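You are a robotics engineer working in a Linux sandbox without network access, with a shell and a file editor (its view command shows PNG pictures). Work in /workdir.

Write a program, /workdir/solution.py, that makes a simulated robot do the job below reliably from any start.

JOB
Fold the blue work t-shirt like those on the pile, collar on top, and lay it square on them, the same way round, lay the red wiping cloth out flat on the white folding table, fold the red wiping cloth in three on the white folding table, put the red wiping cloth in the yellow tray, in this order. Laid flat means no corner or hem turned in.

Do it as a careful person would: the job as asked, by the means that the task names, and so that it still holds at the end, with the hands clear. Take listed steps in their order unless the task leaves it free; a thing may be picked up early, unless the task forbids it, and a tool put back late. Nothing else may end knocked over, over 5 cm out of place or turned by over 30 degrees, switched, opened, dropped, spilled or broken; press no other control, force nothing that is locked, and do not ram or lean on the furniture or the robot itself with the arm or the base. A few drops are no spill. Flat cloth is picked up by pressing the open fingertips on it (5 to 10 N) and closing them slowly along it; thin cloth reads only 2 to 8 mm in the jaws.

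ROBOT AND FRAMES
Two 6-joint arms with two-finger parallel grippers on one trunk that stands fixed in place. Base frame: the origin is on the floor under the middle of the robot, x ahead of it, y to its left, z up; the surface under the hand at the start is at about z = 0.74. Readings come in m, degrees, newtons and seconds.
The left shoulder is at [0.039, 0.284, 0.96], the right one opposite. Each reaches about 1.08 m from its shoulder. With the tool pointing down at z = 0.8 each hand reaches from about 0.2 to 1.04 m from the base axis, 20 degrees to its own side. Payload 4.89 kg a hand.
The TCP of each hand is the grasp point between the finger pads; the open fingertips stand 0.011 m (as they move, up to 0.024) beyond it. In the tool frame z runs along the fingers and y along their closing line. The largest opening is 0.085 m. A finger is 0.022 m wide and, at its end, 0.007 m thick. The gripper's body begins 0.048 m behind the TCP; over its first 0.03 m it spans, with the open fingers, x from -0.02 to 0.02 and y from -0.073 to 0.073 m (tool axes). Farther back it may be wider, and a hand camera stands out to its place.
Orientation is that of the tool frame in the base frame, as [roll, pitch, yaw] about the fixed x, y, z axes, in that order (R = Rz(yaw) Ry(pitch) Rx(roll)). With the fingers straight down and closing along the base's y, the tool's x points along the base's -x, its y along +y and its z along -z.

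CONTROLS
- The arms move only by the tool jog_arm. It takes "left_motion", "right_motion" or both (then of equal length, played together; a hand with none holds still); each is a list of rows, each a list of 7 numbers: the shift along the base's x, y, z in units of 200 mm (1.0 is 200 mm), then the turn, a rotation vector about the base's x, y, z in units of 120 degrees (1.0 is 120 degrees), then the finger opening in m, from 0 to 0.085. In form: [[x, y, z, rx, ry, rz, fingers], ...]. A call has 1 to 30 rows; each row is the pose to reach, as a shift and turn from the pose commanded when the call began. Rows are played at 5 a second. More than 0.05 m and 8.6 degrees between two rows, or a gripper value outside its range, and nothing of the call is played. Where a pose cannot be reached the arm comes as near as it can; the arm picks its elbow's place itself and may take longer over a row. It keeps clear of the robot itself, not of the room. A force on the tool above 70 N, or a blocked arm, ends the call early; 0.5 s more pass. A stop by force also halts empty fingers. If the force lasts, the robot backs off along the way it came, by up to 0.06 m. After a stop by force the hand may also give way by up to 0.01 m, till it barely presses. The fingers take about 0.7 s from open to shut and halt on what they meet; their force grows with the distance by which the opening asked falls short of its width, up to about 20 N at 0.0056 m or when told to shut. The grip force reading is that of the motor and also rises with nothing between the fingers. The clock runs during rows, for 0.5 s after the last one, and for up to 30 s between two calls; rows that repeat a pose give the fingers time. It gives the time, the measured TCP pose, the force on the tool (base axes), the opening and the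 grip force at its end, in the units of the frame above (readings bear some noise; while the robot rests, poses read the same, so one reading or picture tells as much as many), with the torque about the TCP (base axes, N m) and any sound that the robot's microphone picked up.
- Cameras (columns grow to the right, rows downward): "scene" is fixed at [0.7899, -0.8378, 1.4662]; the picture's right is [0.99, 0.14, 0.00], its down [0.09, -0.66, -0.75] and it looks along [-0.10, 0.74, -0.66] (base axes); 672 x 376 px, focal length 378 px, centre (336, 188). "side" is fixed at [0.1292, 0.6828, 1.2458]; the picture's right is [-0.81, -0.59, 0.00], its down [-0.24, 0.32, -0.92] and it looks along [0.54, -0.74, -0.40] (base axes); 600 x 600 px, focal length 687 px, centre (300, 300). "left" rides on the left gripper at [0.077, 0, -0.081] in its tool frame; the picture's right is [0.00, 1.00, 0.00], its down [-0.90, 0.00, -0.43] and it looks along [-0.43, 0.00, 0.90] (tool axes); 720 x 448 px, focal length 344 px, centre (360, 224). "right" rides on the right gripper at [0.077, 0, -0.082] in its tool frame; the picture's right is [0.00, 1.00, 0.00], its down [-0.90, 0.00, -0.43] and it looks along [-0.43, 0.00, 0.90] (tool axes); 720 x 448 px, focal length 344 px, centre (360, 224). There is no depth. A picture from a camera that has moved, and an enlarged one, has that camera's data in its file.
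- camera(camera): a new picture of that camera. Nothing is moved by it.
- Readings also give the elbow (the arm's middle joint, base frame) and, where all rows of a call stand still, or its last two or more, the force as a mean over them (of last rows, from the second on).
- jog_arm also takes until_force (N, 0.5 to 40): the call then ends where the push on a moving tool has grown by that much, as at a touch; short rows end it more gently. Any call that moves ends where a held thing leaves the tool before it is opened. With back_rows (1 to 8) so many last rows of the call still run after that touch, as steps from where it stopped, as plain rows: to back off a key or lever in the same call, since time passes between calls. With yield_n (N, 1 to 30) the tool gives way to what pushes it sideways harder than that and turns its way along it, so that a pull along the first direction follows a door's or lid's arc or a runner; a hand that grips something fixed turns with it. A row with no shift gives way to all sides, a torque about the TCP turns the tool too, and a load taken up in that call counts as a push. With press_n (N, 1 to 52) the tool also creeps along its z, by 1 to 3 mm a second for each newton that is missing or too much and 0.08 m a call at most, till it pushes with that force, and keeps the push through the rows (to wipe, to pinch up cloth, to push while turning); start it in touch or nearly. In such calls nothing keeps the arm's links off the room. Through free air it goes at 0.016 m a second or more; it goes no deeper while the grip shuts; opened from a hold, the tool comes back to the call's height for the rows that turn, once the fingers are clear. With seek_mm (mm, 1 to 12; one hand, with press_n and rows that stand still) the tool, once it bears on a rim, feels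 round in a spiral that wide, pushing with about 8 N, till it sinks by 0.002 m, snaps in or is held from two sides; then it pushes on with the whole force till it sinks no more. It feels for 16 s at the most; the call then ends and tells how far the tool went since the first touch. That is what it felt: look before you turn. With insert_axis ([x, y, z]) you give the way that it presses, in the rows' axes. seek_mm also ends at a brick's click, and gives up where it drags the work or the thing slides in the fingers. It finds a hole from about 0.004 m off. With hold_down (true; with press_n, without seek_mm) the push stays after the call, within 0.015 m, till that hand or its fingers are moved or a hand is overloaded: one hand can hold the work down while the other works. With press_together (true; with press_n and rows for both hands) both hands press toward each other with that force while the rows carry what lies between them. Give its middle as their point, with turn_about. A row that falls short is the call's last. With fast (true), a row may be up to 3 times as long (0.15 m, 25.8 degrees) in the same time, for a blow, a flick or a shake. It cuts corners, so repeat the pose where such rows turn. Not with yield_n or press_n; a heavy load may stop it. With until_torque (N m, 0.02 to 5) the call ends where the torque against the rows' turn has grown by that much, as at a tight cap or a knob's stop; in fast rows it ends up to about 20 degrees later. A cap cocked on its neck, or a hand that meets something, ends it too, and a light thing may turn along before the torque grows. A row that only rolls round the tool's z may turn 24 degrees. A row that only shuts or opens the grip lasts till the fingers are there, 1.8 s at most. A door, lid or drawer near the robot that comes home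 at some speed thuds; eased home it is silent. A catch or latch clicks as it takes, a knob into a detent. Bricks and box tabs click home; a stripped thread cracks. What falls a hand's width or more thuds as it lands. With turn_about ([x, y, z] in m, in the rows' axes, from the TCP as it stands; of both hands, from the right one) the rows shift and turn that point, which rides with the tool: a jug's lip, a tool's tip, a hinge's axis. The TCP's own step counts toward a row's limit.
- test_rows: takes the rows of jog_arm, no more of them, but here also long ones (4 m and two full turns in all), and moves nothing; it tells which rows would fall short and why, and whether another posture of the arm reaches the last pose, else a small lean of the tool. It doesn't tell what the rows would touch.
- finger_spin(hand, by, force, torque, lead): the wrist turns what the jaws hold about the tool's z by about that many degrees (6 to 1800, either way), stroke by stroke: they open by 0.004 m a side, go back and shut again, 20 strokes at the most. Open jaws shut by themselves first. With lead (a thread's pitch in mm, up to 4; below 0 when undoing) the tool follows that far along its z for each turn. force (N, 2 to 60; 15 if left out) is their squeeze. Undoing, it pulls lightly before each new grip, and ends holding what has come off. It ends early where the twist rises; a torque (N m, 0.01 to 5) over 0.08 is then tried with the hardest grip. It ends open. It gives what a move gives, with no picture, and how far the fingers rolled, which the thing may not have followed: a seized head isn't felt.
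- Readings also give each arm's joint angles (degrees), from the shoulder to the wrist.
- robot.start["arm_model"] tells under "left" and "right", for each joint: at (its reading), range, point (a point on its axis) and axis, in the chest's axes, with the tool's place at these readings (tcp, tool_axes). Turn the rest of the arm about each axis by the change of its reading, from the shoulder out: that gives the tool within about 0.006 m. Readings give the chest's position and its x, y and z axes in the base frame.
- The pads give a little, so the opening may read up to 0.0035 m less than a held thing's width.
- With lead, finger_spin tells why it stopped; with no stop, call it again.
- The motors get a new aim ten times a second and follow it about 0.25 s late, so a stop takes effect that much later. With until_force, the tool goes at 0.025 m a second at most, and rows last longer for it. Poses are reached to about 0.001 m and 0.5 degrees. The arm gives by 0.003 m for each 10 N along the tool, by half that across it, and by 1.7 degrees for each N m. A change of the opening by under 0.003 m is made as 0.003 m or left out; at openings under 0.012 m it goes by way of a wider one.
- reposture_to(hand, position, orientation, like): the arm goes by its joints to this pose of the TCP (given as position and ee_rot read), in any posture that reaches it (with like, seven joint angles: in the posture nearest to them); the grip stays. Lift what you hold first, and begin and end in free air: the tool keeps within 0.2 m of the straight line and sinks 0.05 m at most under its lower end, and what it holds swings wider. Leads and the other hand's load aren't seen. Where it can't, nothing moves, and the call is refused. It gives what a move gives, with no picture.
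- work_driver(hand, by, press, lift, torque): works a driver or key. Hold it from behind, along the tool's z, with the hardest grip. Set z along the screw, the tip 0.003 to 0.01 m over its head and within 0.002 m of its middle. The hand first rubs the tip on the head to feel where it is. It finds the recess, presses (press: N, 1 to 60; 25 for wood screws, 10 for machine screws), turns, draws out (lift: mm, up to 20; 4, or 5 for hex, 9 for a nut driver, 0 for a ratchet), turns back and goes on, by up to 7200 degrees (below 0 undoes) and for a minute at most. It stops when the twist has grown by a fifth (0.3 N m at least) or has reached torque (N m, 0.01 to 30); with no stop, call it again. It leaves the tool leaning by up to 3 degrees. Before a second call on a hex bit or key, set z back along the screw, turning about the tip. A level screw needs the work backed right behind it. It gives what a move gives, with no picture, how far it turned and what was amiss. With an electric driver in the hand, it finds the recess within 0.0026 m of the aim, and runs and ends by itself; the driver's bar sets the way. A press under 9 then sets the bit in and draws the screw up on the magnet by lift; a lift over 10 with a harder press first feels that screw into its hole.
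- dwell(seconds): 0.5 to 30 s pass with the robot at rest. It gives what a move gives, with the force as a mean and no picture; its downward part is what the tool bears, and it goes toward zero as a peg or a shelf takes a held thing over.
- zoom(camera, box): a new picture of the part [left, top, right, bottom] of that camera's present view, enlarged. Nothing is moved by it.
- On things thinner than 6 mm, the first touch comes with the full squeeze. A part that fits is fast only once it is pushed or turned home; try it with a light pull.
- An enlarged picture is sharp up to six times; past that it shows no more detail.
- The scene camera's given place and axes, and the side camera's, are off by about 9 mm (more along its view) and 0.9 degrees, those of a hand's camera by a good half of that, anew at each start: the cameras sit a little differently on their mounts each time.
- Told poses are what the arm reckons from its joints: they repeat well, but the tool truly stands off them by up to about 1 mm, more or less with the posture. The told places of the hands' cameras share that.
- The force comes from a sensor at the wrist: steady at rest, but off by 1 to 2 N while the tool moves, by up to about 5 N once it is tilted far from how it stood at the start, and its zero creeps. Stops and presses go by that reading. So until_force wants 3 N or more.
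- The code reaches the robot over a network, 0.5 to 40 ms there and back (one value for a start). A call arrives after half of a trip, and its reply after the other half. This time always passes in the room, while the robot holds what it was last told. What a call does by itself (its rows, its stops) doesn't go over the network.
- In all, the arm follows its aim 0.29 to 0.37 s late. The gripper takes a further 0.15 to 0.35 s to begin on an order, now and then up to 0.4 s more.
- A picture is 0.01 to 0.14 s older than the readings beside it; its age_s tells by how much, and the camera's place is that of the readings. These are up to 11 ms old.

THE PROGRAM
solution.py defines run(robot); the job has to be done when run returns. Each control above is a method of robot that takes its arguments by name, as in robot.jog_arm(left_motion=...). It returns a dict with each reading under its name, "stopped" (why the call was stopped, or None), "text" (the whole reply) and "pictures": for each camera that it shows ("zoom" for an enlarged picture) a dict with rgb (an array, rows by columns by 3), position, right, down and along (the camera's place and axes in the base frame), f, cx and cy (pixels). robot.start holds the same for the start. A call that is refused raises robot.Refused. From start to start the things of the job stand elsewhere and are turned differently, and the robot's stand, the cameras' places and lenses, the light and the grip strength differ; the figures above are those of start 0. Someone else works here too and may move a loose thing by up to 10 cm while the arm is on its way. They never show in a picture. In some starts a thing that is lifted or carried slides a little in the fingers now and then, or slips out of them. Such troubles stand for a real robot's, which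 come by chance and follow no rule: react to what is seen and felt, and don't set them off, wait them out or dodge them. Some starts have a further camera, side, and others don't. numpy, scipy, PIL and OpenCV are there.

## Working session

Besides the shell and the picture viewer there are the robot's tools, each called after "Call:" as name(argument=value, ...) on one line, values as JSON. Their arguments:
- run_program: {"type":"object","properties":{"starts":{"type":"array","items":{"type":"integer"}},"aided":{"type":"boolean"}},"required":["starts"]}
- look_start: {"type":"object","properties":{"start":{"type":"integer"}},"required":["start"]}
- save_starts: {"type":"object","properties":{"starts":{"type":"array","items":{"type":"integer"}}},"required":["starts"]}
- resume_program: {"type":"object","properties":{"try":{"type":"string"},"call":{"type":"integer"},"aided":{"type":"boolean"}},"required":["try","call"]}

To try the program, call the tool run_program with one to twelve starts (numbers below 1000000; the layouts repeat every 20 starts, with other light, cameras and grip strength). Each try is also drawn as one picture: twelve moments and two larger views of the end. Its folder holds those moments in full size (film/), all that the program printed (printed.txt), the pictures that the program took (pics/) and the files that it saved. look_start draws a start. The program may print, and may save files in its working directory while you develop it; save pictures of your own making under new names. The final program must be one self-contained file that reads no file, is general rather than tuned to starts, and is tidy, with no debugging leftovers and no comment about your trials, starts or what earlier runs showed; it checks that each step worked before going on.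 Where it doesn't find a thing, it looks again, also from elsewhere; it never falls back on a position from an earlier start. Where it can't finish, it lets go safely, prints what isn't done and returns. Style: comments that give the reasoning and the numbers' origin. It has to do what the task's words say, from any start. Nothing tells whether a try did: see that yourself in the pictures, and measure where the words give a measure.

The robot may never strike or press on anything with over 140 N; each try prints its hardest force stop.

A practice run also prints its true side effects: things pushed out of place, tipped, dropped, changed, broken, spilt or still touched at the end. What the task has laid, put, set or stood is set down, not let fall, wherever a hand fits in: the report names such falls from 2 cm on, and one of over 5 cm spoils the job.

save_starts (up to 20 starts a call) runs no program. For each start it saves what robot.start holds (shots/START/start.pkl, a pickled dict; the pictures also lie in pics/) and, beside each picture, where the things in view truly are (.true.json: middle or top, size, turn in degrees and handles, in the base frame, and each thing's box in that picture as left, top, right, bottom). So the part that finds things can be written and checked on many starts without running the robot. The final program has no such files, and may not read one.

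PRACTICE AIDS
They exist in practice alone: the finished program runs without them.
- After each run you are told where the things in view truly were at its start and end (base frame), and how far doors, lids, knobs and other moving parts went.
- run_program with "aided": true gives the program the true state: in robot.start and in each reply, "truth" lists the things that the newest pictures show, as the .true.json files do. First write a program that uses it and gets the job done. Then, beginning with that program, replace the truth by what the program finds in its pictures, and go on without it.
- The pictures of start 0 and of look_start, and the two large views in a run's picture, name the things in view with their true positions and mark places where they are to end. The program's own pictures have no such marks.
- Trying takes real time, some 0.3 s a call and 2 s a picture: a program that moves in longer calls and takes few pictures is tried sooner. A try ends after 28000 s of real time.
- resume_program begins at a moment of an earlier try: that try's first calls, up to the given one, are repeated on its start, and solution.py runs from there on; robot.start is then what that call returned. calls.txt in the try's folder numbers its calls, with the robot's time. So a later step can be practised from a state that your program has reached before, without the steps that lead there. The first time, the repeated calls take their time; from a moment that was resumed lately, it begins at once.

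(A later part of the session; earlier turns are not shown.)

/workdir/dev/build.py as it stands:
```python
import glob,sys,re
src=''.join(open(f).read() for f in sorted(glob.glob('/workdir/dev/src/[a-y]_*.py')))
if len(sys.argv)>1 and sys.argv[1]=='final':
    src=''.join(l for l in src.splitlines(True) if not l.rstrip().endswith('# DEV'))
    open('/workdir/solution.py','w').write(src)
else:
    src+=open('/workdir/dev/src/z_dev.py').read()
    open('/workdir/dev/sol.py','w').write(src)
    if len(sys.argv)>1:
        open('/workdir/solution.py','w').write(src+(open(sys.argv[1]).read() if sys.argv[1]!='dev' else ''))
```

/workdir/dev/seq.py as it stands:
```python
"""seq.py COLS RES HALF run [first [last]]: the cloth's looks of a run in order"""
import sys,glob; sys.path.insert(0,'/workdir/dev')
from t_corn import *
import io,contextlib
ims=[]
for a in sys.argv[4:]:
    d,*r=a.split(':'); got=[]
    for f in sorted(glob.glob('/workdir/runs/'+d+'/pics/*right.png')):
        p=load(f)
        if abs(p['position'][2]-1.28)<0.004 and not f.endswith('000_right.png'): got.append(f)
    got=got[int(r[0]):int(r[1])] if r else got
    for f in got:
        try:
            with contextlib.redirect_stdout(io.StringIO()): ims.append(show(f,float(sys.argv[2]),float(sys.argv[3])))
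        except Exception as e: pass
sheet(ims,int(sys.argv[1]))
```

```bash
cd /workdir; for d in runs/080_*; do echo $d $(grep -E "^(height|before|after|square)" $d/log.txt | tr '\n' ' '); done; python3 dev/cl.py runs/080_*; cd dev; python3 build.py; python3 meas.py ../runs/080_* | tail -30
```

```text
runs/080_start200 height 0.035 before [0.514 0.424] 4.5 0.357 0.285 after [0.507 0.424] 4.25 0.373 0.324 square 0.02
runs/080_start201 height 0.036 height 0.035 before [0.513 0.371] 3.5 0.357 0.285 after [0.51 0.371] 2.75 0.377 0.301 square 0.013
runs/080_start202 height 0.034 before [0.511 0.377] 3. 0.355 0.284 after [0.503 0.377] 3. 0.37 0.325 square 0.021
runs/080_start203 height 0.035 height 0.034 before [0.515 0.471] 3.75 0.359 0.287 after [0.507 0.469] 4.5 0.375 0.313 square 0.016
runs/080_start204 height 0.036 before [0.508 0.384] 1.25 0.359 0.286 after [0.507 0.375] 2.25 0.379 0.324 square 0.029
runs/080_start205 height 0.036 height 0.035 before [0.513 0.362] 8.25 0.357 0.289 after [0.507 0.359] 6.5 0.372 0.315 square 0.016
runs/080_start206 height 0.035 before [0.508 0.385] 5. 0.36 0.287 after [0.504 0.387] 2.5 0.378 0.313 square 0.016
runs/080_start207 height 0.033 before [0.508 0.414] 8. 0.356 0.285 after [0.501 0.415] 8.75 0.371 0.306 square 0.014
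runs/080_start208 height 0.035 height 0.035 before [0.513 0.345] 6.5 0.356 0.288 after [0.505 0.337] 4.5 0.371 0.312 square 0.019
runs/080_start209 height 0.036 height 0.035 before [0.513 0.366] 3.75 0.357 0.285 after [0.507 0.363] 2. 0.376 0.296 square 0.015
runs/080_start210 height 0.035 height 0.035 before [0.515 0.372] 5. 0.358 0.287 after [0.509 0.367] 6.25 0.375 0.314 square 0.018
runs/080_start211 height 0.035 height 0.035 before [0.512 0.361] 9.75 0.356 0.287 after [0.506 0.363] 7.75 0.373 0.313 square 0.016
start200 244 L-16 587 S 732c2.4(16) S 741c1.5(15) S 745c1.8(13) L+18 754c1.3(7) S 755c1.7(7) 283f98 283f98 g6/8 g6/7 266f95
start201 248 L-17 543 S 557 S 595 S 659 L+15 637 S 635 S 635 S 668 L-17 710 S 722 S 757c1.4(6) R5 756c1.9(7) !empty! 722
start202 242 345 365 L-15 453 L-14 449 <hang> 307 L-26 348 L-22 317 L+17 323 <hang> 232f65 L+14 225f59 244 L+22 170 L-18 353 L+15 696 S 709 S 708 S 710 R2 705
start203 245 430 L-14 756c1.8(9) S 758c2.1(9) R-7 760c2.1(8) 290f97 291f97 g9/8 g6/8 275f96
start204 243 334 L+22 417 L-21 748c1.8(10) S 749c1.8(10) R87 745c2.0(14) 257f96 257f96 g4/4 g3/4 229f93
start205 242 384 L+23 748c1.5(9) S 752c1.7(9) R86 754c1.7(12) R5 754c1.5(9) 280f96 280f96 g7/7 g6/4 256f89
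start206 238 314 L+15 370 L-19 752c2.1(10) S 753c2.0(11) R90 749c1.7(8) R16 754c2.0(8) R6 755c1.8(12) 285f97 284f97 g7/10 g6/6 259f92
start207 240 407 L+23 460 L-20 745c1.4(6) S 749c1.2(10) R79 749c1.5(9) 284f96 283f96 g7/19 g6/7 255f93
start208 239 315 L+21 409 L-21 682 S 754c2.0(7) R-84 756c1.5(4) R-6 756c1.4(7) 285f96 284f96 g8/9 g7/7 266f96
start209 246 L-19 707 S 743c1.2(13) S 743c1.9(13) S 750c1.6(11) R-11 748c1.6(12) 285f97 286f96 g6/8 g5/8 272f95
start210 244 474 L-15 767c0.9(5) S 767c0.9(6) R-4 770c1.2(7) 294f97 293f97 g8/10 g7/6 263f92
start211 244 L-17 517 S 648 S 655 S 653 L+16 622 S 657 S 660 S 657 L+16 601 S 660 S 660 S 658 <flip> L+16 500 S 502 S 505 L-16 642 S 651 S 653 S 655 L+15 653 S 657 S 657 S 661 L-16 592 S 652 S 654 S 655 <turn> R84 654 L+20 712 S 746c1.6(8) R-88 745c1.6(8) R-8 746c1.7(8) 270f94 270f94 g3/7 g3/7 255f93
ns/080_start200  strip [284 282 285 280 290] gaps 0.0076 0.0079 | L 134 138 149 154 144 R 140 142 148 153 153 u -183 178
ns/080_start201  strip [295 284 282 276 280] gaps 0.0068 0.0068 | L 137 135 140 140 139 R 137 138 139 142 142 u -182 184
ns/080_start202  strip [298 292 290 282 286] gaps 0.0076 0.0076 | L 143 145 151 154 144 R 137 141 152 154 153 u -184 175
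ns/080_start203  strip [294 286 278 276 288] gaps 0.0068 0.0076 | L 138 138 140 148 142 R 138 138 142 147 147 u -186 174
ns/080_start204  strip [296 284 280 272 288] gaps 0.0073 0.0075 | L 137 136 138 145 147 R 132 136 152 159 159 u -182 188
ns/080_start205  strip [294 288 282 274 272] gaps 0.0076 0.0073 | L 135 138 142 143 142 R 132 139 145 153 154 u -181 177
ns/080_start206  strip [290 282 278 276 286] gaps 0.0068 0.0068 | L 136 135 146 147 144 R 138 136 144 149 152 u -182 185
ns/080_start207  strip [294 282 274 268 280] gaps 0.0063 0.0073 | L 130 135 141 148 147 R 134 132 136 139 141 u -184 178
ns/080_start208  strip [292 278 272 270 282] gaps 0.0074 0.0070 | L 131 135 136 137 136 R 130 130 142 158 155 u -185 176
ns/080_start209  strip [292 276 270 266 280] gaps 0.0065 0.0072 | L 127 133 130 132 134 R 134 137 141 144 145 u -185 179
ns/080_start210  strip [298 282 276 282 286] gaps 0.0080 0.0068 | L 138 136 139 146 147 R 137 141 148 150 149 u -185 181
ns/080_start211  strip [292 282 280 274 282] gaps 0.0062 0.0074 | L 135 137 149 148 147 R 133 138 145 147 150 u -184 181
```

```bash
cd /workdir; tail -22 runs/080_start201/log.txt | cut -c1-330; echo; grep -n "press_n': 7" runs/080_start2*/log.txt | grep -E "rows  3 l .* r " | awk -F: '{print $1, $3, $4}' | cut -c1-220 | tail -60
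```

```text
cloth [0.641 0.102] area 0.0757 box -5.25 0.291 0.267 fill 0.974 shade 0 corners 0.4 0.8 1.1 1.4
round 5.25
364.7 real   4 rows 20 l [0.645 0.201 0.764] err 0.001 F [0.7, -0.2, 1.2] gap 0.0853 r [0.636 0.004 0.764] err 0.001 F [0.0, 1.0, 1.1] gap 0.0848   
365.8 real   1 rows  2 l [0.644 0.2   0.734] err 0.000 F [1.2, -0.4, 0.6] gap 0.0853 r [0.636 0.005 0.734] err 0.000 F [-0.1, 1.6, 0.9] gap 0.0848   
366.9 real   1 rows  2 l [0.644 0.2   0.732] err 0.002 F [1.0, -0.1, 1.1] gap 0.0853 r [0.636 0.005 0.732] err 0.002 F [-0.5, 1.0, 1.1] gap 0.0848 {'press_n': 4, 'insert_axis': [0, 0, -1]}  
370.6 real   7 rows 15 l [0.546 0.158 0.729] err 0.003 F [1.8, -0.1, 3.7] gap 0.0856 r [ 0.555 -0.038  0.729] err 0.004 F [0.7, 1.9, 4.4] gap 0.0853 {'press_n': 4, 'insert_axis': [0, 0, -1]}  
371.9 real   2 rows  3 l [0.546 0.158 0.828] err 0.002 F [0.6, -0.4, 0.8] gap 0.0853 r [ 0.554 -0.039  0.827] err 0.002 F [-0.2, 1.8, 0.2] gap 0.0848   
373.9 real   1 rows  7 l [0.5   0.399 0.99 ] err 0.001 F [0.4, -0.5, -0.1] gap 0.0853   
378.0 real   2 rows 17 r [0.538 0.048 1.164] err 0.000 F [0.2, 1.4, 0.6] gap 0.0848   
   TRUTH red wipin centre [0.571, 0.07, 0.742] own_corners [[0.431, 0.206, 0.747], [0.421, -0.056, 0.744], [0.713, -0.061, 0.741], [0.719, 0.195, 0.741]] corners [[0.421, -0.056, 0.744], [0.713, -0.061, 0.741], [0.719, 0.195, 0.741], [0.431, 0.206, 0.747]] top_z 0.75 lies_open 1.0
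cloth [0.569 0.07 ] area 0.0756 box -1.75 0.29 0.267 fill 0.977 shade 0 corners 0.8 0.9 1.3 1.9
383.6 real   4 rows 20 l [0.623 0.16  0.771] err 0.000 F [0.6, 0.2, 1.1] gap 0.0496 r [ 0.617 -0.023  0.771] err 0.000 F [0.5, 1.5, 0.7] gap 0.0500   
384.7 real   1 rows  2 l [0.623 0.16  0.741] err 0.001 F [-0.2, 0.0, 1.0] gap 0.0496 r [ 0.617 -0.023  0.741] err 0.000 F [-0.2, 1.3, 0.9] gap 0.0500   
387.8 real   6 rows  3 l [0.623 0.16  0.741] err 0.001 F [-0.6, 0.1, 6.9] gap 0.0000 r [ 0.619 -0.022  0.741] err 0.002 F [0.4, 1.6, 8.5] gap 0.0020 {'press_n': 7, 'insert_axis': [0, 0, -1]}  
trouble a pinch stayed empty
389.0 real   3 rows  1 r [ 0.618 -0.023  0.752] err 0.004 F [-0.3, 1.8, 0.4] gap 0.0020 {'until_force': 6}  
391.5 real   3 rows  4 l [0.623 0.16  0.741] err 0.000 F [0.5, -0.1, 0.3] gap 0.0400 r [ 0.618 -0.023  0.752] err 0.000 F [-0.1, 1.4, 0.5] gap 0.0400 {'until_force': 40}  
397.2 real   3 rows  3 l [0.587 0.176 0.856] err 0.004 F [0.3, -0.2, 0.3] gap 0.0400 r [ 0.585 -0.047  0.86 ] err 0.001 F [0.5, 1.2, 0.4] gap 0.0400 {'until_force': 40}  
399.1 real   1 rows  6 l [0.5   0.341 0.99 ] err 0.001 F [-0.8, 0.0, 0.6] gap 0.0853   
403.6 real   3 rows 19 r [0.483 0.086 1.159] err 0.000 F [0.1, 0.8, 0.3] gap 0.0853   
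   TRUTH red wipin centre [0.579, 0.069, 0.742] own_corners [[0.443, 0.206, 0.747], [0.434, -0.057, 0.745], [0.703, -0.068, 0.741], [0.729, 0.184, 0.741]] corners [[0.434, -0.057, 0.745], [0.703, -0.068, 0.741], [0.729, 0.184, 0.741], [0.443, 0.206, 0.747]] top_z 0.757 lies_open 0.95
cloth [0.577 0.07 ] area 0.0722 box -2.5 0.286 0.265 fill 0.953 shade 0 corners 0.7 1.0 1.2 1.9 5.7

runs/080_start201/log.txt 238.3 real  27 rows  3 l [ 0.411 -0.011  0.742] err 0.002 F [0.9, -0.1, 6.2] gap 0.0032 r [ 0.438 -0.167  0.744] err 0.001 F [-1.5, 0.3, 6.6] gap 0.0072 {'press_n'  7, 'insert_axis'
runs/080_start201/log.txt 311.5 real  16 rows  3 l [ 0.565 -0.041  0.749] err 0.006 F [-0.1, 0.1, 6.8] gap 0.0024 r [ 0.568 -0.213  0.743] err 0.001 F [-1.0, 0.6, 5.9] gap 0.0027 {'press_n'  7, 'insert_axis'
runs/080_start201/log.txt 387.8 real   6 rows  3 l [0.623 0.16  0.741] err 0.001 F [-0.6, 0.1, 6.9] gap 0.0000 r [ 0.619 -0.022  0.741] err 0.002 F [0.4, 1.6, 8.5] gap 0.0020 {'press_n'  7, 'insert_axis'
runs/080_start202/log.txt  25.4 real  25 rows  3 l [0.884 0.021 0.748] err 0.001 F [-3.8, 0.0, 7.0] gap 0.0037 r [0.278 0.017 0.746] err 0.001 F [1.6, -0.4, 5.9] gap 0.0032 {'press_n'  7, 'insert_axis'
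runs/080_start202/log.txt  50.8 real 130 rows  3 l [0.874 0.185 0.748] err 0.001 F [-4.0, -1.3, 8.1] gap 0.0055 r [0.274 0.193 0.748] err 0.001 F [1.2, 0.3, 7.3] gap 0.0060 {'press_n'  7, 'insert_axis'
runs/080_start202/log.txt  92.1 real 110 rows  3 l [0.577 0.129 0.747] err 0.001 F [1.6, 0.3, 7.3] gap 0.0076 r [ 0.577 -0.012  0.75 ] err 0.001 F [-0.7, -0.6, 7.4] gap 0.0076 {'press_n'  7, 'insert_axis'
runs/080_start202/log.txt 212.7 real  20 rows  3 l [0.757 0.084 0.745] err 0.001 F [-1.6, 0.3, 8.4] gap 0.0032 r [ 0.762 -0.064  0.744] err 0.001 F [0.5, -1.0, 6.0] gap 0.0032 {'press_n'  7, 'insert_axis'
runs/080_start202/log.txt 289.8 real  16 rows  3 l [0.741 0.123 0.745] err 0.002 F [-0.4, 1.3, 7.5] gap 0.0099 r [ 0.757 -0.092  0.744] err 0.001 F [0.9, 1.0, 7.4] gap 0.0037 {'press_n'  7, 'insert_axis'
runs/080_start202/log.txt 319.9 real  19 rows  3 l [0.771 0.149 0.743] err 0.001 F [-0.7, 0.7, 8.4] gap 0.0069 r [0.645 0.032 0.745] err 0.001 F [-0.6, 1.6, 7.3] gap 0.0032 {'press_n'  7, 'insert_axis'
runs/080_start202/log.txt 443.7 real  19 rows  3 l [0.336 0.076 0.749] err 0.005 F [-0.1, 1.1, 5.4] gap 0.0023 r [ 0.34  -0.09   0.743] err 0.002 F [-2.0, -1.2, 4.5] gap 0.0039 {'press_n'  7, 'insert_axis'
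runs/080_start202/log.txt 476.3 real  32 rows  3 l [0.703 0.142 0.744] err 0.001 F [1.0, 0.2, 7.1] gap 0.0023 r [ 0.644 -0.     0.743] err 0.001 F [-1.9, -0.7, 8.5] gap 0.0032 {'press_n'  7, 'insert_axis'
runs/080_start203/log.txt  30.2 real  85 rows  3 l [0.938 0.126 0.747] err 0.001 F [-1.5, 0.6, 7.4] gap 0.0072 r [0.326 0.121 0.747] err 0.001 F [0.5, 0.3, 7.2] gap 0.0080 {'press_n'  7, 'insert_axis'
runs/080_start203/log.txt  55.5 real 136 rows  3 l [0.931 0.275 0.747] err 0.001 F [-0.4, 0.0, 7.2] gap 0.0034 r [0.326 0.283 0.748] err 0.000 F [1.0, 0.8, 6.5] gap 0.0072 {'press_n'  7, 'insert_axis'
runs/080_start203/log.txt 104.5 real  62 rows  3 l [0.636 0.224 0.746] err 0.001 F [1.0, -1.0, 6.7] gap 0.0068 r [0.635 0.095 0.749] err 0.001 F [-0.4, -0.8, 7.1] gap 0.0076 {'press_n'  7, 'insert_axis'
runs/080_start203/log.txt 240.7 real  24 rows  3 l [0.613 0.201 0.741] err 0.001 F [0.6, -1.5, 6.7] gap 0.0023 r [0.616 0.021 0.741] err 0.001 F [-2.0, -1.1, 8.7] gap 0.0019 {'press_n'  7, 'insert_axis'
runs/080_start204/log.txt  30.0 real  79 rows  3 l [0.887 0.025 0.747] err 0.001 F [-0.2, -0.6, 6.7] gap 0.0036 r [0.276 0.02  0.746] err 0.001 F [-0.7, -0.9, 6.7] gap 0.0039 {'press_n'  7, 'insert_axis'
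runs/080_start204/log.txt  55.1 real 106 rows  3 l [0.883 0.185 0.747] err 0.000 F [-0.1, -0.5, 7.0] gap 0.0047 r [0.282 0.192 0.746] err 0.002 F [-1.6, -1.0, 6.8] gap 0.0044 {'press_n'  7, 'insert_axis'
runs/080_start204/log.txt  93.0 real  71 rows  3 l [0.581 0.13  0.746] err 0.000 F [-1.2, -0.6, 7.4] gap 0.0073 r [ 0.581 -0.001  0.748] err 0.001 F [-2.2, -0.8, 6.5] gap 0.0075 {'press_n'  7, 'insert_axis'
runs/080_start204/log.txt 200.1 real  29 rows  3 l [0.474 0.081 0.743] err 0.001 F [-2.2, -0.2, 7.0] gap 0.0029 r [ 0.443 -0.103  0.743] err 0.001 F [-0.9, -0.6, 5.9] gap 0.0029 {'press_n'  7, 'insert_axis'
runs/080_start204/log.txt 259.8 real  15 rows  3 l [0.608 0.146 0.741] err 0.001 F [-1.4, -0.1, 6.9] gap 0.0021 r [ 0.596 -0.029  0.74 ] err 0.001 F [-1.7, -0.6, 7.0] gap 0.0021 {'press_n'  7, 'insert_axis'
runs/080_start205/log.txt  31.0 real 120 rows  3 l [0.887 0.026 0.746] err 0.001 F [-1.3, -0.1, 7.5] gap 0.0049 r [0.278 0.021 0.747] err 0.001 F [0.9, -0.9, 8.1] gap 0.0065 {'press_n'  7, 'insert_axis'
runs/080_start205/log.txt  54.0 real  36 rows  3 l [0.877 0.178 0.747] err 0.001 F [0.7, -2.0, 7.2] gap 0.0043 r [0.276 0.186 0.746] err 0.001 F [0.5, 0.3, 7.5] gap 0.0035 {'press_n'  7, 'insert_axis'
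runs/080_start205/log.txt 103.6 real  65 rows  3 l [0.58  0.128 0.746] err 0.000 F [-0.6, -0.1, 7.9] gap 0.0076 r [ 0.58  -0.007  0.749] err 0.001 F [0.5, 1.2, 8.8] gap 0.0073 {'press_n'  7, 'insert_axis'
runs/080_start205/log.txt 268.6 real  20 rows  3 l [0.603 0.147 0.741] err 0.001 F [0.0, -1.6, 6.6] gap 0.0059 r [ 0.6   -0.032  0.741] err 0.001 F [-0.2, 0.3, 7.6] gap 0.0027 {'press_n'  7, 'insert_axis'
runs/080_start206/log.txt  30.6 real 121 rows  3 l [0.889 0.025 0.747] err 0.001 F [-1.3, -0.1, 7.5] gap 0.0028 r [0.276 0.021 0.748] err 0.001 F [0.9, 0.6, 6.3] gap 0.0071 {'press_n'  7, 'insert_axis'
runs/080_start206/log.txt  59.5 real 155 rows  3 l [0.881 0.18  0.747] err 0.001 F [-1.7, -0.5, 7.5] gap 0.0059 r [0.276 0.188 0.746] err 0.002 F [2.2, -0.7, 5.8] gap 0.0031 {'press_n'  7, 'insert_axis'
runs/080_start206/log.txt 101.9 real 138 rows  3 l [0.583 0.13  0.746] err 0.001 F [-1.1, 0.3, 7.4] gap 0.0068 r [ 0.583 -0.001  0.748] err 0.001 F [0.8, -1.2, 6.5] gap 0.0068 {'press_n'  7, 'insert_axis'
runs/080_start206/log.txt 212.5 real  24 rows  3 l [0.475 0.094 0.743] err 0.001 F [-1.5, 0.1, 6.2] gap 0.0031 r [ 0.449 -0.083  0.744] err 0.001 F [-0.5, -1.3, 8.1] gap 0.0028 {'press_n'  7, 'insert_axis'
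runs/080_start206/log.txt 311.4 real   7 rows  3 l [0.603 0.148 0.74 ] err 0.001 F [1.7, 0.3, 6.6] gap 0.0019 r [ 0.594 -0.033  0.741] err 0.001 F [1.0, -1.3, 6.7] gap 0.0019 {'press_n'  7, 'insert_axis'
runs/080_start207/log.txt  30.1 real 122 rows  3 l [0.886 0.077 0.747] err 0.001 F [-2.0, -0.7, 7.5] gap 0.0066 r [0.278 0.07  0.747] err 0.001 F [1.5, 0.1, 7.1] gap 0.0063 {'press_n'  7, 'insert_axis'
runs/080_start207/log.txt  54.9 real  92 rows  3 l [0.876 0.225 0.747] err 0.000 F [-0.9, -2.2, 6.9] gap 0.0066 r [0.273 0.231 0.747] err 0.001 F [0.5, -0.5, 6.4] gap 0.0032 {'press_n'  7, 'insert_axis'
runs/080_start207/log.txt  98.5 real  98 rows  3 l [0.583 0.166 0.746] err 0.001 F [2.0, -1.3, 7.0] gap 0.0063 r [0.583 0.041 0.749] err 0.001 F [0.8, -0.2, 7.1] gap 0.0073 {'press_n'  7, 'insert_axis'
runs/080_start207/log.txt 195.8 real  19 rows  3 l [0.487 0.141 0.744] err 0.000 F [1.0, -1.5, 3.4] gap 0.0018 r [ 0.444 -0.056  0.743] err 0.000 F [1.1, 1.3, 5.1] gap 0.0024 {'press_n'  7, 'insert_axis'
runs/080_start207/log.txt 261.3 real  15 rows  3 l [0.608 0.144 0.741] err 0.001 F [1.4, -1.7, 5.2] gap 0.0021 r [ 0.595 -0.034  0.741] err 0.001 F [1.8, -0.4, 5.4] gap 0.0021 {'press_n'  7, 'insert_axis'
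runs/080_start208/log.txt  29.6 real 120 rows  3 l [ 0.883 -0.075  0.747] err 0.001 F [0.7, -0.4, 7.6] gap 0.0047 r [ 0.278 -0.078  0.747] err 0.001 F [1.3, -0.9, 6.5] gap 0.0062 {'press_n'  7, 'insert_axis'
runs/080_start208/log.txt  50.1 real  41 rows  3 l [0.876 0.162 0.747] err 0.001 F [0.5, -1.6, 7.0] gap 0.0035 r [0.278 0.17  0.746] err 0.001 F [-1.2, -1.3, 7.0] gap 0.0031 {'press_n'  7, 'insert_axis'
runs/080_start208/log.txt  99.7 real 114 rows  3 l [0.585 0.108 0.746] err 0.001 F [-0.8, 1.2, 7.0] gap 0.0074 r [ 0.585 -0.015  0.749] err 0.001 F [-2.2, -1.7, 6.9] gap 0.0070 {'press_n'  7, 'insert_axis'
runs/080_start208/log.txt 197.4 real  20 rows  3 l [0.467 0.068 0.743] err 0.001 F [-0.5, 1.2, 8.0] gap 0.0027 r [ 0.443 -0.096  0.744] err 0.001 F [-3.5, -1.2, 10.0] gap 0.0023 {'press_n'  7, 'insert_axis'
runs/080_start208/log.txt 275.5 real   7 rows  3 l [0.601 0.151 0.741] err 0.001 F [1.4, 1.6, 7.1] gap 0.0020 r [ 0.603 -0.028  0.741] err 0.001 F [0.6, -0.8, 7.6] gap 0.0020 {'press_n'  7, 'insert_axis'
runs/080_start209/log.txt  24.8 real  23 rows  3 l [ 0.837 -0.027  0.747] err 0.001 F [-0.7, -2.5, 7.9] gap 0.0036 r [ 0.228 -0.027  0.747] err 0.001 F [0.5, 2.0, 6.4] gap 0.0055 {'press_n'  7, 'insert_axis'
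runs/080_start209/log.txt  49.6 real 109 rows  3 l [0.827 0.181 0.747] err 0.001 F [0.0, -2.6, 6.7] gap 0.0048 r [0.228 0.192 0.746] err 0.001 F [-0.3, -0.9, 8.1] gap 0.0053 {'press_n'  7, 'insert_axis'
runs/080_start209/log.txt  96.7 real  62 rows  3 l [0.53  0.128 0.746] err 0.000 F [-1.0, 0.4, 7.1] gap 0.0065 r [0.529 0.007 0.748] err 0.001 F [1.0, 1.0, 6.8] gap 0.0072 {'press_n'  7, 'insert_axis'
runs/080_start209/log.txt 153.8 real  48 rows  3 l [ 0.436 -0.19   0.742] err 0.002 F [-0.4, 0.7, 6.8] gap 0.0029 r [ 0.531 -0.283  0.745] err 0.001 F [-1.6, 0.8, 7.5] gap 0.0041 {'press_n'  7, 'insert_axis'
runs/080_start209/log.txt 236.3 real  12 rows  3 l [0.603 0.143 0.741] err 0.001 F [1.7, 0.4, 6.5] gap 0.0019 r [ 0.604 -0.037  0.741] err 0.001 F [0.4, 0.8, 6.0] gap 0.0019 {'press_n'  7, 'insert_axis'
runs/080_start210/log.txt  30.2 real 138 rows  3 l [0.935 0.028 0.747] err 0.001 F [1.1, -1.8, 7.7] gap 0.0064 r [0.326 0.022 0.747] err 0.002 F [1.3, 0.2, 6.1] gap 0.0064 {'press_n'  7, 'insert_axis'
runs/080_start210/log.txt  53.5 real  60 rows  3 l [0.928 0.184 0.747] err 0.001 F [0.4, -0.4, 6.1] gap 0.0048 r [0.322 0.189 0.747] err 0.001 F [1.4, 0.0, 7.5] gap 0.0068 {'press_n'  7, 'insert_axis'
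runs/080_start210/log.txt 101.5 real  57 rows  3 l [0.63  0.133 0.746] err 0.001 F [2.0, -0.4, 7.0] gap 0.0080 r [0.63  0.001 0.749] err 0.001 F [2.8, 0.4, 7.1] gap 0.0068 {'press_n'  7, 'insert_axis'
runs/080_start210/log.txt 234.3 real  19 rows  3 l [0.599 0.144 0.741] err 0.001 F [-1.1, 0.4, 8.7] gap 0.0028 r [ 0.599 -0.037  0.741] err 0.001 F [1.1, -1.3, 6.0] gap 0.0040 {'press_n'  7, 'insert_axis'
runs/080_start211/log.txt  30.3 real 146 rows  3 l [0.834 0.025 0.747] err 0.001 F [0.0, -0.9, 6.9] gap 0.0062 r [0.224 0.022 0.747] err 0.001 F [1.2, -2.0, 7.2] gap 0.0043 {'press_n'  7, 'insert_axis'
runs/080_start211/log.txt  55.0 real 114 rows  3 l [0.826 0.182 0.747] err 0.001 F [-0.5, 0.4, 6.8] gap 0.0043 r [0.226 0.19  0.745] err 0.003 F [0.6, -0.6, 7.7] gap 0.0051 {'press_n'  7, 'insert_axis'
runs/080_start211/log.txt 106.8 real 133 rows  3 l [0.532 0.126 0.746] err 0.001 F [1.0, -0.6, 6.8] gap 0.0062 r [ 0.533 -0.007  0.749] err 0.001 F [-0.7, 1.1, 7.1] gap 0.0074 {'press_n'  7, 'insert_axis'
runs/080_start211/log.txt 166.4 real  27 rows  3 l [ 0.434 -0.139  0.743] err 0.001 F [-0.9, 0.6, 6.7] gap 0.0125 r [ 0.528 -0.233  0.744] err 0.001 F [0.4, 0.1, 7.5] gap 0.0031 {'press_n'  7, 'insert_axis'
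runs/080_start211/log.txt 235.7 real  18 rows  3 l [0.449 0.11  0.743] err 0.001 F [-1.5, -0.2, 8.6] gap 0.0027 r [ 0.42  -0.045  0.743] err 0.001 F [-1.1, 1.5, 5.9] gap 0.0043 {'press_n'  7, 'insert_axis'
runs/080_start211/log.txt 301.9 real  28 rows  3 l [0.446 0.07  0.744] err 0.000 F [0.8, 0.0, 7.8] gap 0.0035 r [ 0.425 -0.088  0.744] err 0.001 F [-1.7, 1.7, 8.0] gap 0.0066 {'press_n'  7, 'insert_axis'
runs/080_start211/log.txt 373.8 real  26 rows  3 l [ 0.658 -0.007  0.743] err 0.001 F [0.5, -4.0, 7.0] gap 0.0035 r [ 0.668 -0.168  0.744] err 0.001 F [-1.0, 2.8, 7.2] gap 0.0035 {'press_n'  7, 'insert_axis'
runs/080_start211/log.txt 422.3 real  19 rows  3 l [0.562 0.087 0.742] err 0.002 F [0.6, -0.9, 7.6] gap 0.0035 r [ 0.569 -0.07   0.743] err 0.001 F [0.6, 1.0, 7.1] gap 0.0039 {'press_n'  7, 'insert_axis'
runs/080_start211/log.txt 485.9 real  24 rows  3 l [0.434 0.056 0.744] err 0.000 F [0.9, -3.0, 5.4] gap 0.0023 r [ 0.44  -0.1    0.744] err 0.001 F [0.0, 3.3, 5.0] gap 0.0023 {'press_n'  7, 'insert_axis'
runs/080_start211/log.txt 553.2 real  21 rows  3 l [0.672 0.06  0.744] err 0.001 F [0.6, -0.8, 5.5] gap 0.0027 r [ 0.674 -0.1    0.743] err 0.001 F [-1.7, 0.4, 7.3] gap 0.0043 {'press_n'  7, 'insert_axis'
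runs/080_start211/log.txt 637.7 real  26 rows  3 l [0.486 0.123 0.744] err 0.001 F [-0.2, -0.9, 4.8] gap 0.0023 r [ 0.449 -0.077  0.743] err 0.001 F [-0.9, 0.8, 5.6] gap 0.0027 {'press_n'  7, 'insert_axis'
runs/080_start211/log.txt 721.7 real  20 rows  3 l [0.6   0.15  0.741] err 0.001 F [1.2, -0.4, 6.7] gap 0.0020 r [ 0.605 -0.029  0.74 ] err 0.002 F [-0.9, -0.2, 8.7] gap 0.0023 {'press_n'  7, 'insert_axis'
```

```bash
cd /workdir/dev; python3 seq.py 6 0.002 0.26 080_start202 2>&1 | tail -3; cat t_corn.py | head -60
```

```text
import sys,glob; sys.path.insert(0,'/workdir/dev')
from oview import *
import sol
class E: pass
def show(f,res=0.0009,half=0.2):
    p=load(f); h=f[:-4].split('_')[-1]; v=sol.View(h,p); e=E(); e.error={k:np.array(x) for k,x in errs(f).items()}
    o=sol.outline_of(e,v,'red',0.003); c=(o.max(0)+o.min(0))/2
    im=crop(f,c[0],c[1],0.743,half,res)
    px=lambda q:(int(round((half-(q[1]-c[1]))/res)),int(round((half-(q[0]-c[0]))/res)))
    for i,k in enumerate(sol.corners_of(o)):
        cv2.line(im,px(k.point),px(k.point+0.03*k.inward),(0,255,0),1)
        q=px(k.point-0.012*k.inward)
        cv2.putText(im,'%.1f'%k.doubt,(max(0,q[0]-10),q[1]+4),0,0.38,(120,0,0),1)
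    cs=sol.corners_of(o); sol.note=lambda *a,**k:print(f[-30:],*a)
    pr=sol.best_hem(sol.Cloth(None,None,len(o)/1000,cs),c)
    if pr: cv2.line(im,px(pr[0].point),px(pr[1].point),(255,255,0),1)
    return im
if __name__=='__main__':
    sheet([show(f,float(sys.argv[2]),float(sys.argv[3])) for f in sys.argv[4:]],int(sys.argv[1]))
```

View /workdir/dev/m.png

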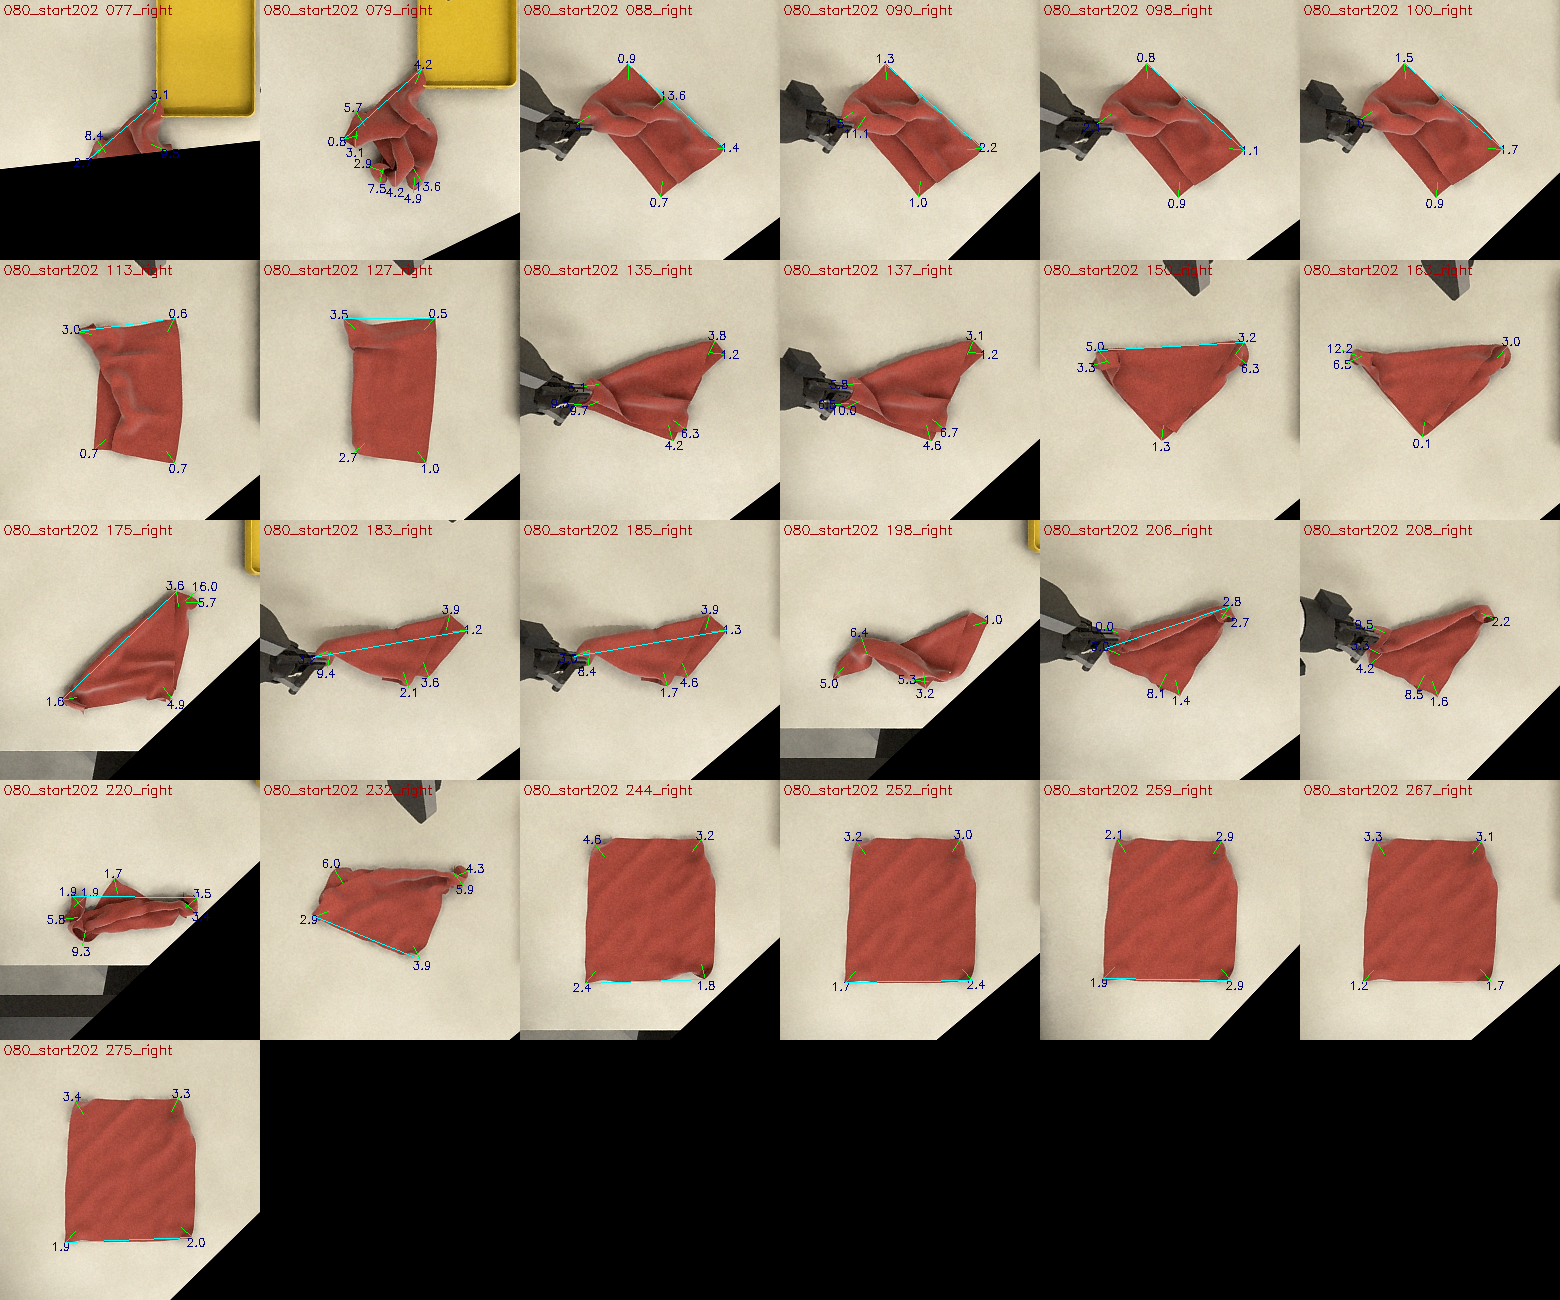

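```bash
cd /workdir; head -5 runs/080_start202/calls.txt; sed -n 74,92p runs/080_start202/calls.txt; cat dev/oview.py; for n in $(ls runs | cut -c1-3 | sort -u); do echo -n "$n:$(cat runs/${n}_*/log.txt 2>/dev/null | grep -c 'TRUTH red') "; done; grep -n -A12 "cloth \[" runs/080_start202/log.txt | sed -n 1,40p | cut -c1-260
```

```text
1 2.3 s jog_arm
2 2.3 s camera
3 2.4 s camera
4 5.3 s jog_arm
5 5.3 s camera
74 169.6 s camera
75 171.0 s jog_arm
76 171.0 s camera
77 174.9 s jog_arm
78 176.0 s jog_arm
79 183.4 s jog_arm
80 186.5 s jog_arm
81 188.0 s jog_arm
82 191.4 s jog_arm
83 194.1 s jog_arm
84 196.6 s jog_arm
85 199.0 s jog_arm
86 201.8 s jog_arm
87 201.8 s camera
88 205.0 s jog_arm
89 206.1 s jog_arm
90 212.7 s jog_arm
91 216.0 s jog_arm
92 217.1 s jog_arm
"""oview.py z half res cols file:cx:cy ...   calibrated ortho crops"""
import sys,re,os; sys.path.insert(0,'/workdir/dev')
from ortho import load
import numpy as np,cv2
from scipy.spatial.transform import Rotation
def errs(f):
    d=os.path.dirname(os.path.dirname(f))
    try: return eval([l for l in open(d+'/log.txt') if l.startswith('errors')][-1][7:])
    except Exception: return {'left':[0]*6,'right':[0]*6}
def crop(f,cx,cy,z,half,res,box=None,hy=None):
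    p=load(f); e=np.array(errs(f).get(f[:-4].split('_')[-1],[0]*6))
    A=np.array([p['right'],p['down'],p['along']]); pos=p['position']+e[:3]@A; A=Rotation.from_rotvec(e[3:]).as_matrix()@A
    hy=hy or half
    X,Y=np.meshgrid(np.arange(cx+half,cx-half+1e-9,-res),np.arange(cy+hy,cy-hy+1e-9,-res),indexing='ij')
    D=(np.dstack([X,Y,np.full_like(X,z)])-pos)@A.T
    u=p['cx']-.5+p['f']*D[...,0]/D[...,2]; v=p['cy']-.5+p['f']*D[...,1]/D[...,2]
    im=cv2.remap(p['rgb'],u.astype('f4'),v.astype('f4'),cv2.INTER_CUBIC)[...,::-1]
    im=np.clip(im*(225/np.percentile(im,97)),0,255); im=(255*(im/255.)**0.85).astype(np.uint8).copy()
    if box:
        L,W,yaw=box; c,s=np.cos(np.radians(yaw)),np.sin(np.radians(yaw))
        pts=[((hy-(a*L/2*s+b*W/2*c))/res,(half-(a*L/2*c-b*W/2*s))/res) for a,b in((1,1),(1,-1),(-1,-1),(-1,1))]
        cv2.polylines(im,[np.round(pts).astype(np.int32)],True,(0,0,255),1)
    cv2.putText(im,f.split('/')[-3]+' '+os.path.basename(f)[:-4],(3,14),0,0.45,(0,0,160),1)
    return im
def sheet(ims,cols):
    h=max(i.shape[0] for i in ims); w=max(i.shape[1] for i in ims)
    ims=[np.pad(i,((0,h-i.shape[0]),(0,w-i.shape[1]),(0,0))) for i in ims]
    while len(ims)%cols: ims.append(ims[0]*0)
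    cv2.imwrite('/workdir/dev/m.png',np.vstack([np.hstack(ims[i:i+cols]) for i in range(0,len(ims),cols)]))
002:0 003:0 004:0 005:0 006:0 007:0 008:0 009:0 010:0 011:0 012:3 013:3 014:3 015:5 016:1 017:2 018:4 019:10 020:21 021:11 022:2 023:3 024:1 025:1 026:0 027:3 028:2 029:2 030:0 031:0 032:0 033:0 034:0 035:0 036:0 037:0 038:0 039:0 040:0 041:1 042:4 043:3 044:3 045:3 046:3 047:3 048:3 049:2 050:2 051:2 052:2 053:30 054:2 055:2 056:2 057:0 058:1 059:12 060:12 061:12 062:2 063:2 064:184 065:4 066:254 067:467 068:9 069:9 070:5 071:2 072:307 073:1 074:0 075:0 076:1 077:0 078:0 079:165 080:156 66:cloth [ 0.483 -0.227] area 0.0242 box 36.25 0.189 0.2 fill 0.639 shade 0 corners 0.8 2.9 3.1 4.2 4.9
67-pairs
68-137.0 real   3 rows  7 r [ 0.5   -0.443  0.99 ] err 0.000 F [-0.1, 0.5, 1.0] gap 0.0849   
69-141.6 real   5 rows 20 l [ 0.49  -0.141  0.771] err 0.001 F [0.4, 0.3, 0.4] gap 0.0600   
70-142.7 real   4 rows  2 l [ 0.492 -0.141  0.741] err 0.001 F [0.1, -0.4, 0.9] gap 0.0600   
71-149.5 real  29 rows  3 l [ 0.492 -0.142  0.743] err 0.002 F [0.0, 0.2, 5.7] gap 0.0037 {'press_n': 7, 'insert_axis': [0, 0, -1]}  
72-152.6 real  10 rows 12 l [0.55  0.149 0.777] err 0.003 F [0.8, 0.8, 1.8] gap 0.0037   
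73-155.7 real   9 rows 12 r [ 0.582 -0.027  1.157] err 0.000 F [0.1, 0.1, 0.4] gap 0.0849   
74-   TRUTH red wipin centre [0.542, 0.05, 0.758] own_corners [[0.408, 0.021, 0.741], [0.509, -0.107, 0.741], [0.679, 0.087, 0.741], [0.543, 0.17, 0.752]] corners [[0.408, 0.021, 0.741], [0.509, -0.107, 0.741], [0.679, 0.087, 0.741], [0.542, 0.179, 0.782]] top
75-   TRUTH folded bl centre [0.43, 0.548, 0.769] yaw -86.0
76-   TRUTH folded bl centre [0.435, 0.553, 0.75] yaw -89.0
77-157.0 real   4 rows  3 r [0.54  0.041 1.163] err 0.001 F [0.2, -0.4, 0.6] gap 0.0849   
78:cloth [0.542 0.042] area 0.0345 box -43.75 0.156 0.265 fill 0.833 shade 0 corners 1.0 1.3 1.5 2.2 11.1
79-160.0 real   8 rows 10 r [0.452 0.019 0.773] err 0.001 F [-0.9, -0.3, 0.6] gap 0.0600   
80-161.0 real   3 rows  2 r [0.453 0.019 0.744] err 0.000 F [-0.5, 0.0, 1.7] gap 0.0605   
81-163.5 real   7 rows  3 r [0.454 0.02  0.746] err 0.002 F [0.7, -1.6, 6.9] gap 0.0000 {'press_n': 7, 'insert_axis': [0, 0, -1]}  
82-167.2 real   9 rows  7 r [0.453 0.019 0.843] err 0.003 F [-0.4, -0.3, 0.1] gap 0.0600   
83-169.6 real   6 rows  9 r [ 0.582 -0.027  1.157] err 0.000 F [-0.5, 0.4, 0.5] gap 0.0851   
84-   TRUTH red wipin centre [0.541, 0.053, 0.757] own_corners [[0.407, 0.026, 0.741], [0.505, -0.107, 0.742], [0.679, 0.089, 0.741], [0.543, 0.17, 0.752]] corners [[0.407, 0.026, 0.741], [0.505, -0.107, 0.742], [0.679, 0.089, 0.741], [0.542, 0.179, 0.782]] to
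85-171.0 real   4 rows  3 r [0.539 0.041 1.162] err 0.001 F [0.5, 0.1, 0.8] gap 0.0851   
86-   TRUTH red wipin centre [0.541, 0.053, 0.757] own_corners [[0.407, 0.026, 0.741], [0.505, -0.107, 0.742], [0.679, 0.089, 0.741], [0.543, 0.17, 0.752]] corners [[0.407, 0.026, 0.741], [0.505, -0.107, 0.742], [0.679, 0.089, 0.741], [0.541, 0.179, 0.782]] to
87:cloth [0.545 0.041] area 0.0365 box 43.25 0.261 0.166 fill 0.843 shade 0 corners 0.9 1.0 1.5 1.7
88-174.9 real  10 rows 15 r [0.635 0.09  0.773] err 0.001 F [0.2, 0.1, 0.9] gap 0.0591   
89-176.0 real   3 rows  2 r [0.634 0.091 0.745] err 0.001 F [0.0, 0.1, 1.1] gap 0.0591   
90-183.4 real  21 rows  3 r [0.634 0.091 0.744] err 0.000 F [-1.0, 0.0, 6.9] gap 0.0028 {'press_n': 7, 'insert_axis': [0, 0, -1]}  
91-186.5 real  11 rows 12 l [0.38  0.079 1.049] err 0.001 F [0.5, -0.2, -0.6] gap 0.0037 r [ 0.379 -0.062  1.046] err 0.004 F [0.1, 0.0, 0.1] gap 0.0021   
92-188.0 real   4 rows 30 l [0.38  0.089 1.049] err 0.108 F [0.0, -0.3, 0.0] gap 0.0037 r [ 0.38  -0.072  1.047] err 0.108 F [-0.1, 0.6, 0.4] gap 0.0021 {'until_force': 3} stopped in row 5 (right hand): the force on the tool changed by as much as was asked; th
93-apart 0.155 body -1.
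94-191.4 real  13 rows 14 l [0.705 0.086 0.75 ] err 0.000 F [0.4, 0.2, 0.4] gap 0.0037 r [ 0.705 -0.069  0.75 ] err 0.000 F [-0.3, 0.0, 0.6] gap 0.0021   
95-194.1 real   6 rows 10 l [0.765 0.086 0.743] err 0.000 F [-0.4, 0.9, 0.1] gap 0.0405 r [ 0.765 -0.068  0.744] err 0.001 F [-0.4, 0.2, 0.2] gap 0.0400   
96-196.6 real   5 rows  7 l [0.765 0.086 0.844] err 0.001 F [0.4, 0.4, -0.5] gap 0.0605 r [ 0.765 -0.068  0.844] err 0.000 F [-0.2, 0.2, -0.1] gap 0.0600   
97-199.0 real   2 rows  9 l [0.499 0.349 0.99 ] err 0.001 F [-0.1, -0.1, 0.4] gap 0.0851   
98-201.8 real   2 rows 10 r [0.574 0.004 1.162] err 0.001 F [0.0, 0.0, -0.1] gap 0.0851   
99-   TRUTH red wipin centre [0.656, 0.011, 0.748] own_corners [[0.532, 0.085, 0.741], [0.505, -0.079, 0.742], [0.799, -0.079, 0.741], [0.787, 0.086, 0.741]] corners [[0.532, 0.085, 0.741], [0.505, -0.079, 0.742], [0.799, -0.079, 0.741], [0.77, 0.11, 0.752]] t
100:cloth [ 0.643 -0.001] area 0.0453 box 5.5 0.286 0.193 fill 0.821 shade 0 corners 0.6 0.7 0.7 3.0
101-pairs 5.8/5.5
102-205.0 real   3 rows 12 l [0.756 0.083 0.774] err 0.001 F [-0.4, 1.0, 0.9] gap 0.0600 r [ 0.763 -0.064  0.774] err 0.001 F [-0.1, -0.1, 0.7] gap 0.0600   
103-206.1 real   3 rows  2 l [0.757 0.085 0.744] err 0.001 F [-0.7, 1.1, 1.0] gap 0.0600 r [ 0.762 -0.064  0.744] err 0.000 F [0.4, -0.3, 0.9] gap 0.0600   
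104-212.7 real  20 rows  3 l [0.757 0.084 0.745] err 0.001 F [-1.6, 0.3, 8.4] gap 0.0032 r [ 0.762 -0.064  0.744] err 0.001 F [0.5, -1.0, 6.0] gap 0.0032 {'press_n': 7, 'insert_axis': [0, 0, -1]}  
105-216.0 real  11 rows 13 l [0.379 0.085 1.046] err 0.004 F [0.4, 0.4, 1.2] gap 0.0032 r [ 0.379 -0.067  1.047] err 0.004 F [0.5, 0.6, 0.0] gap 0.0028   
```

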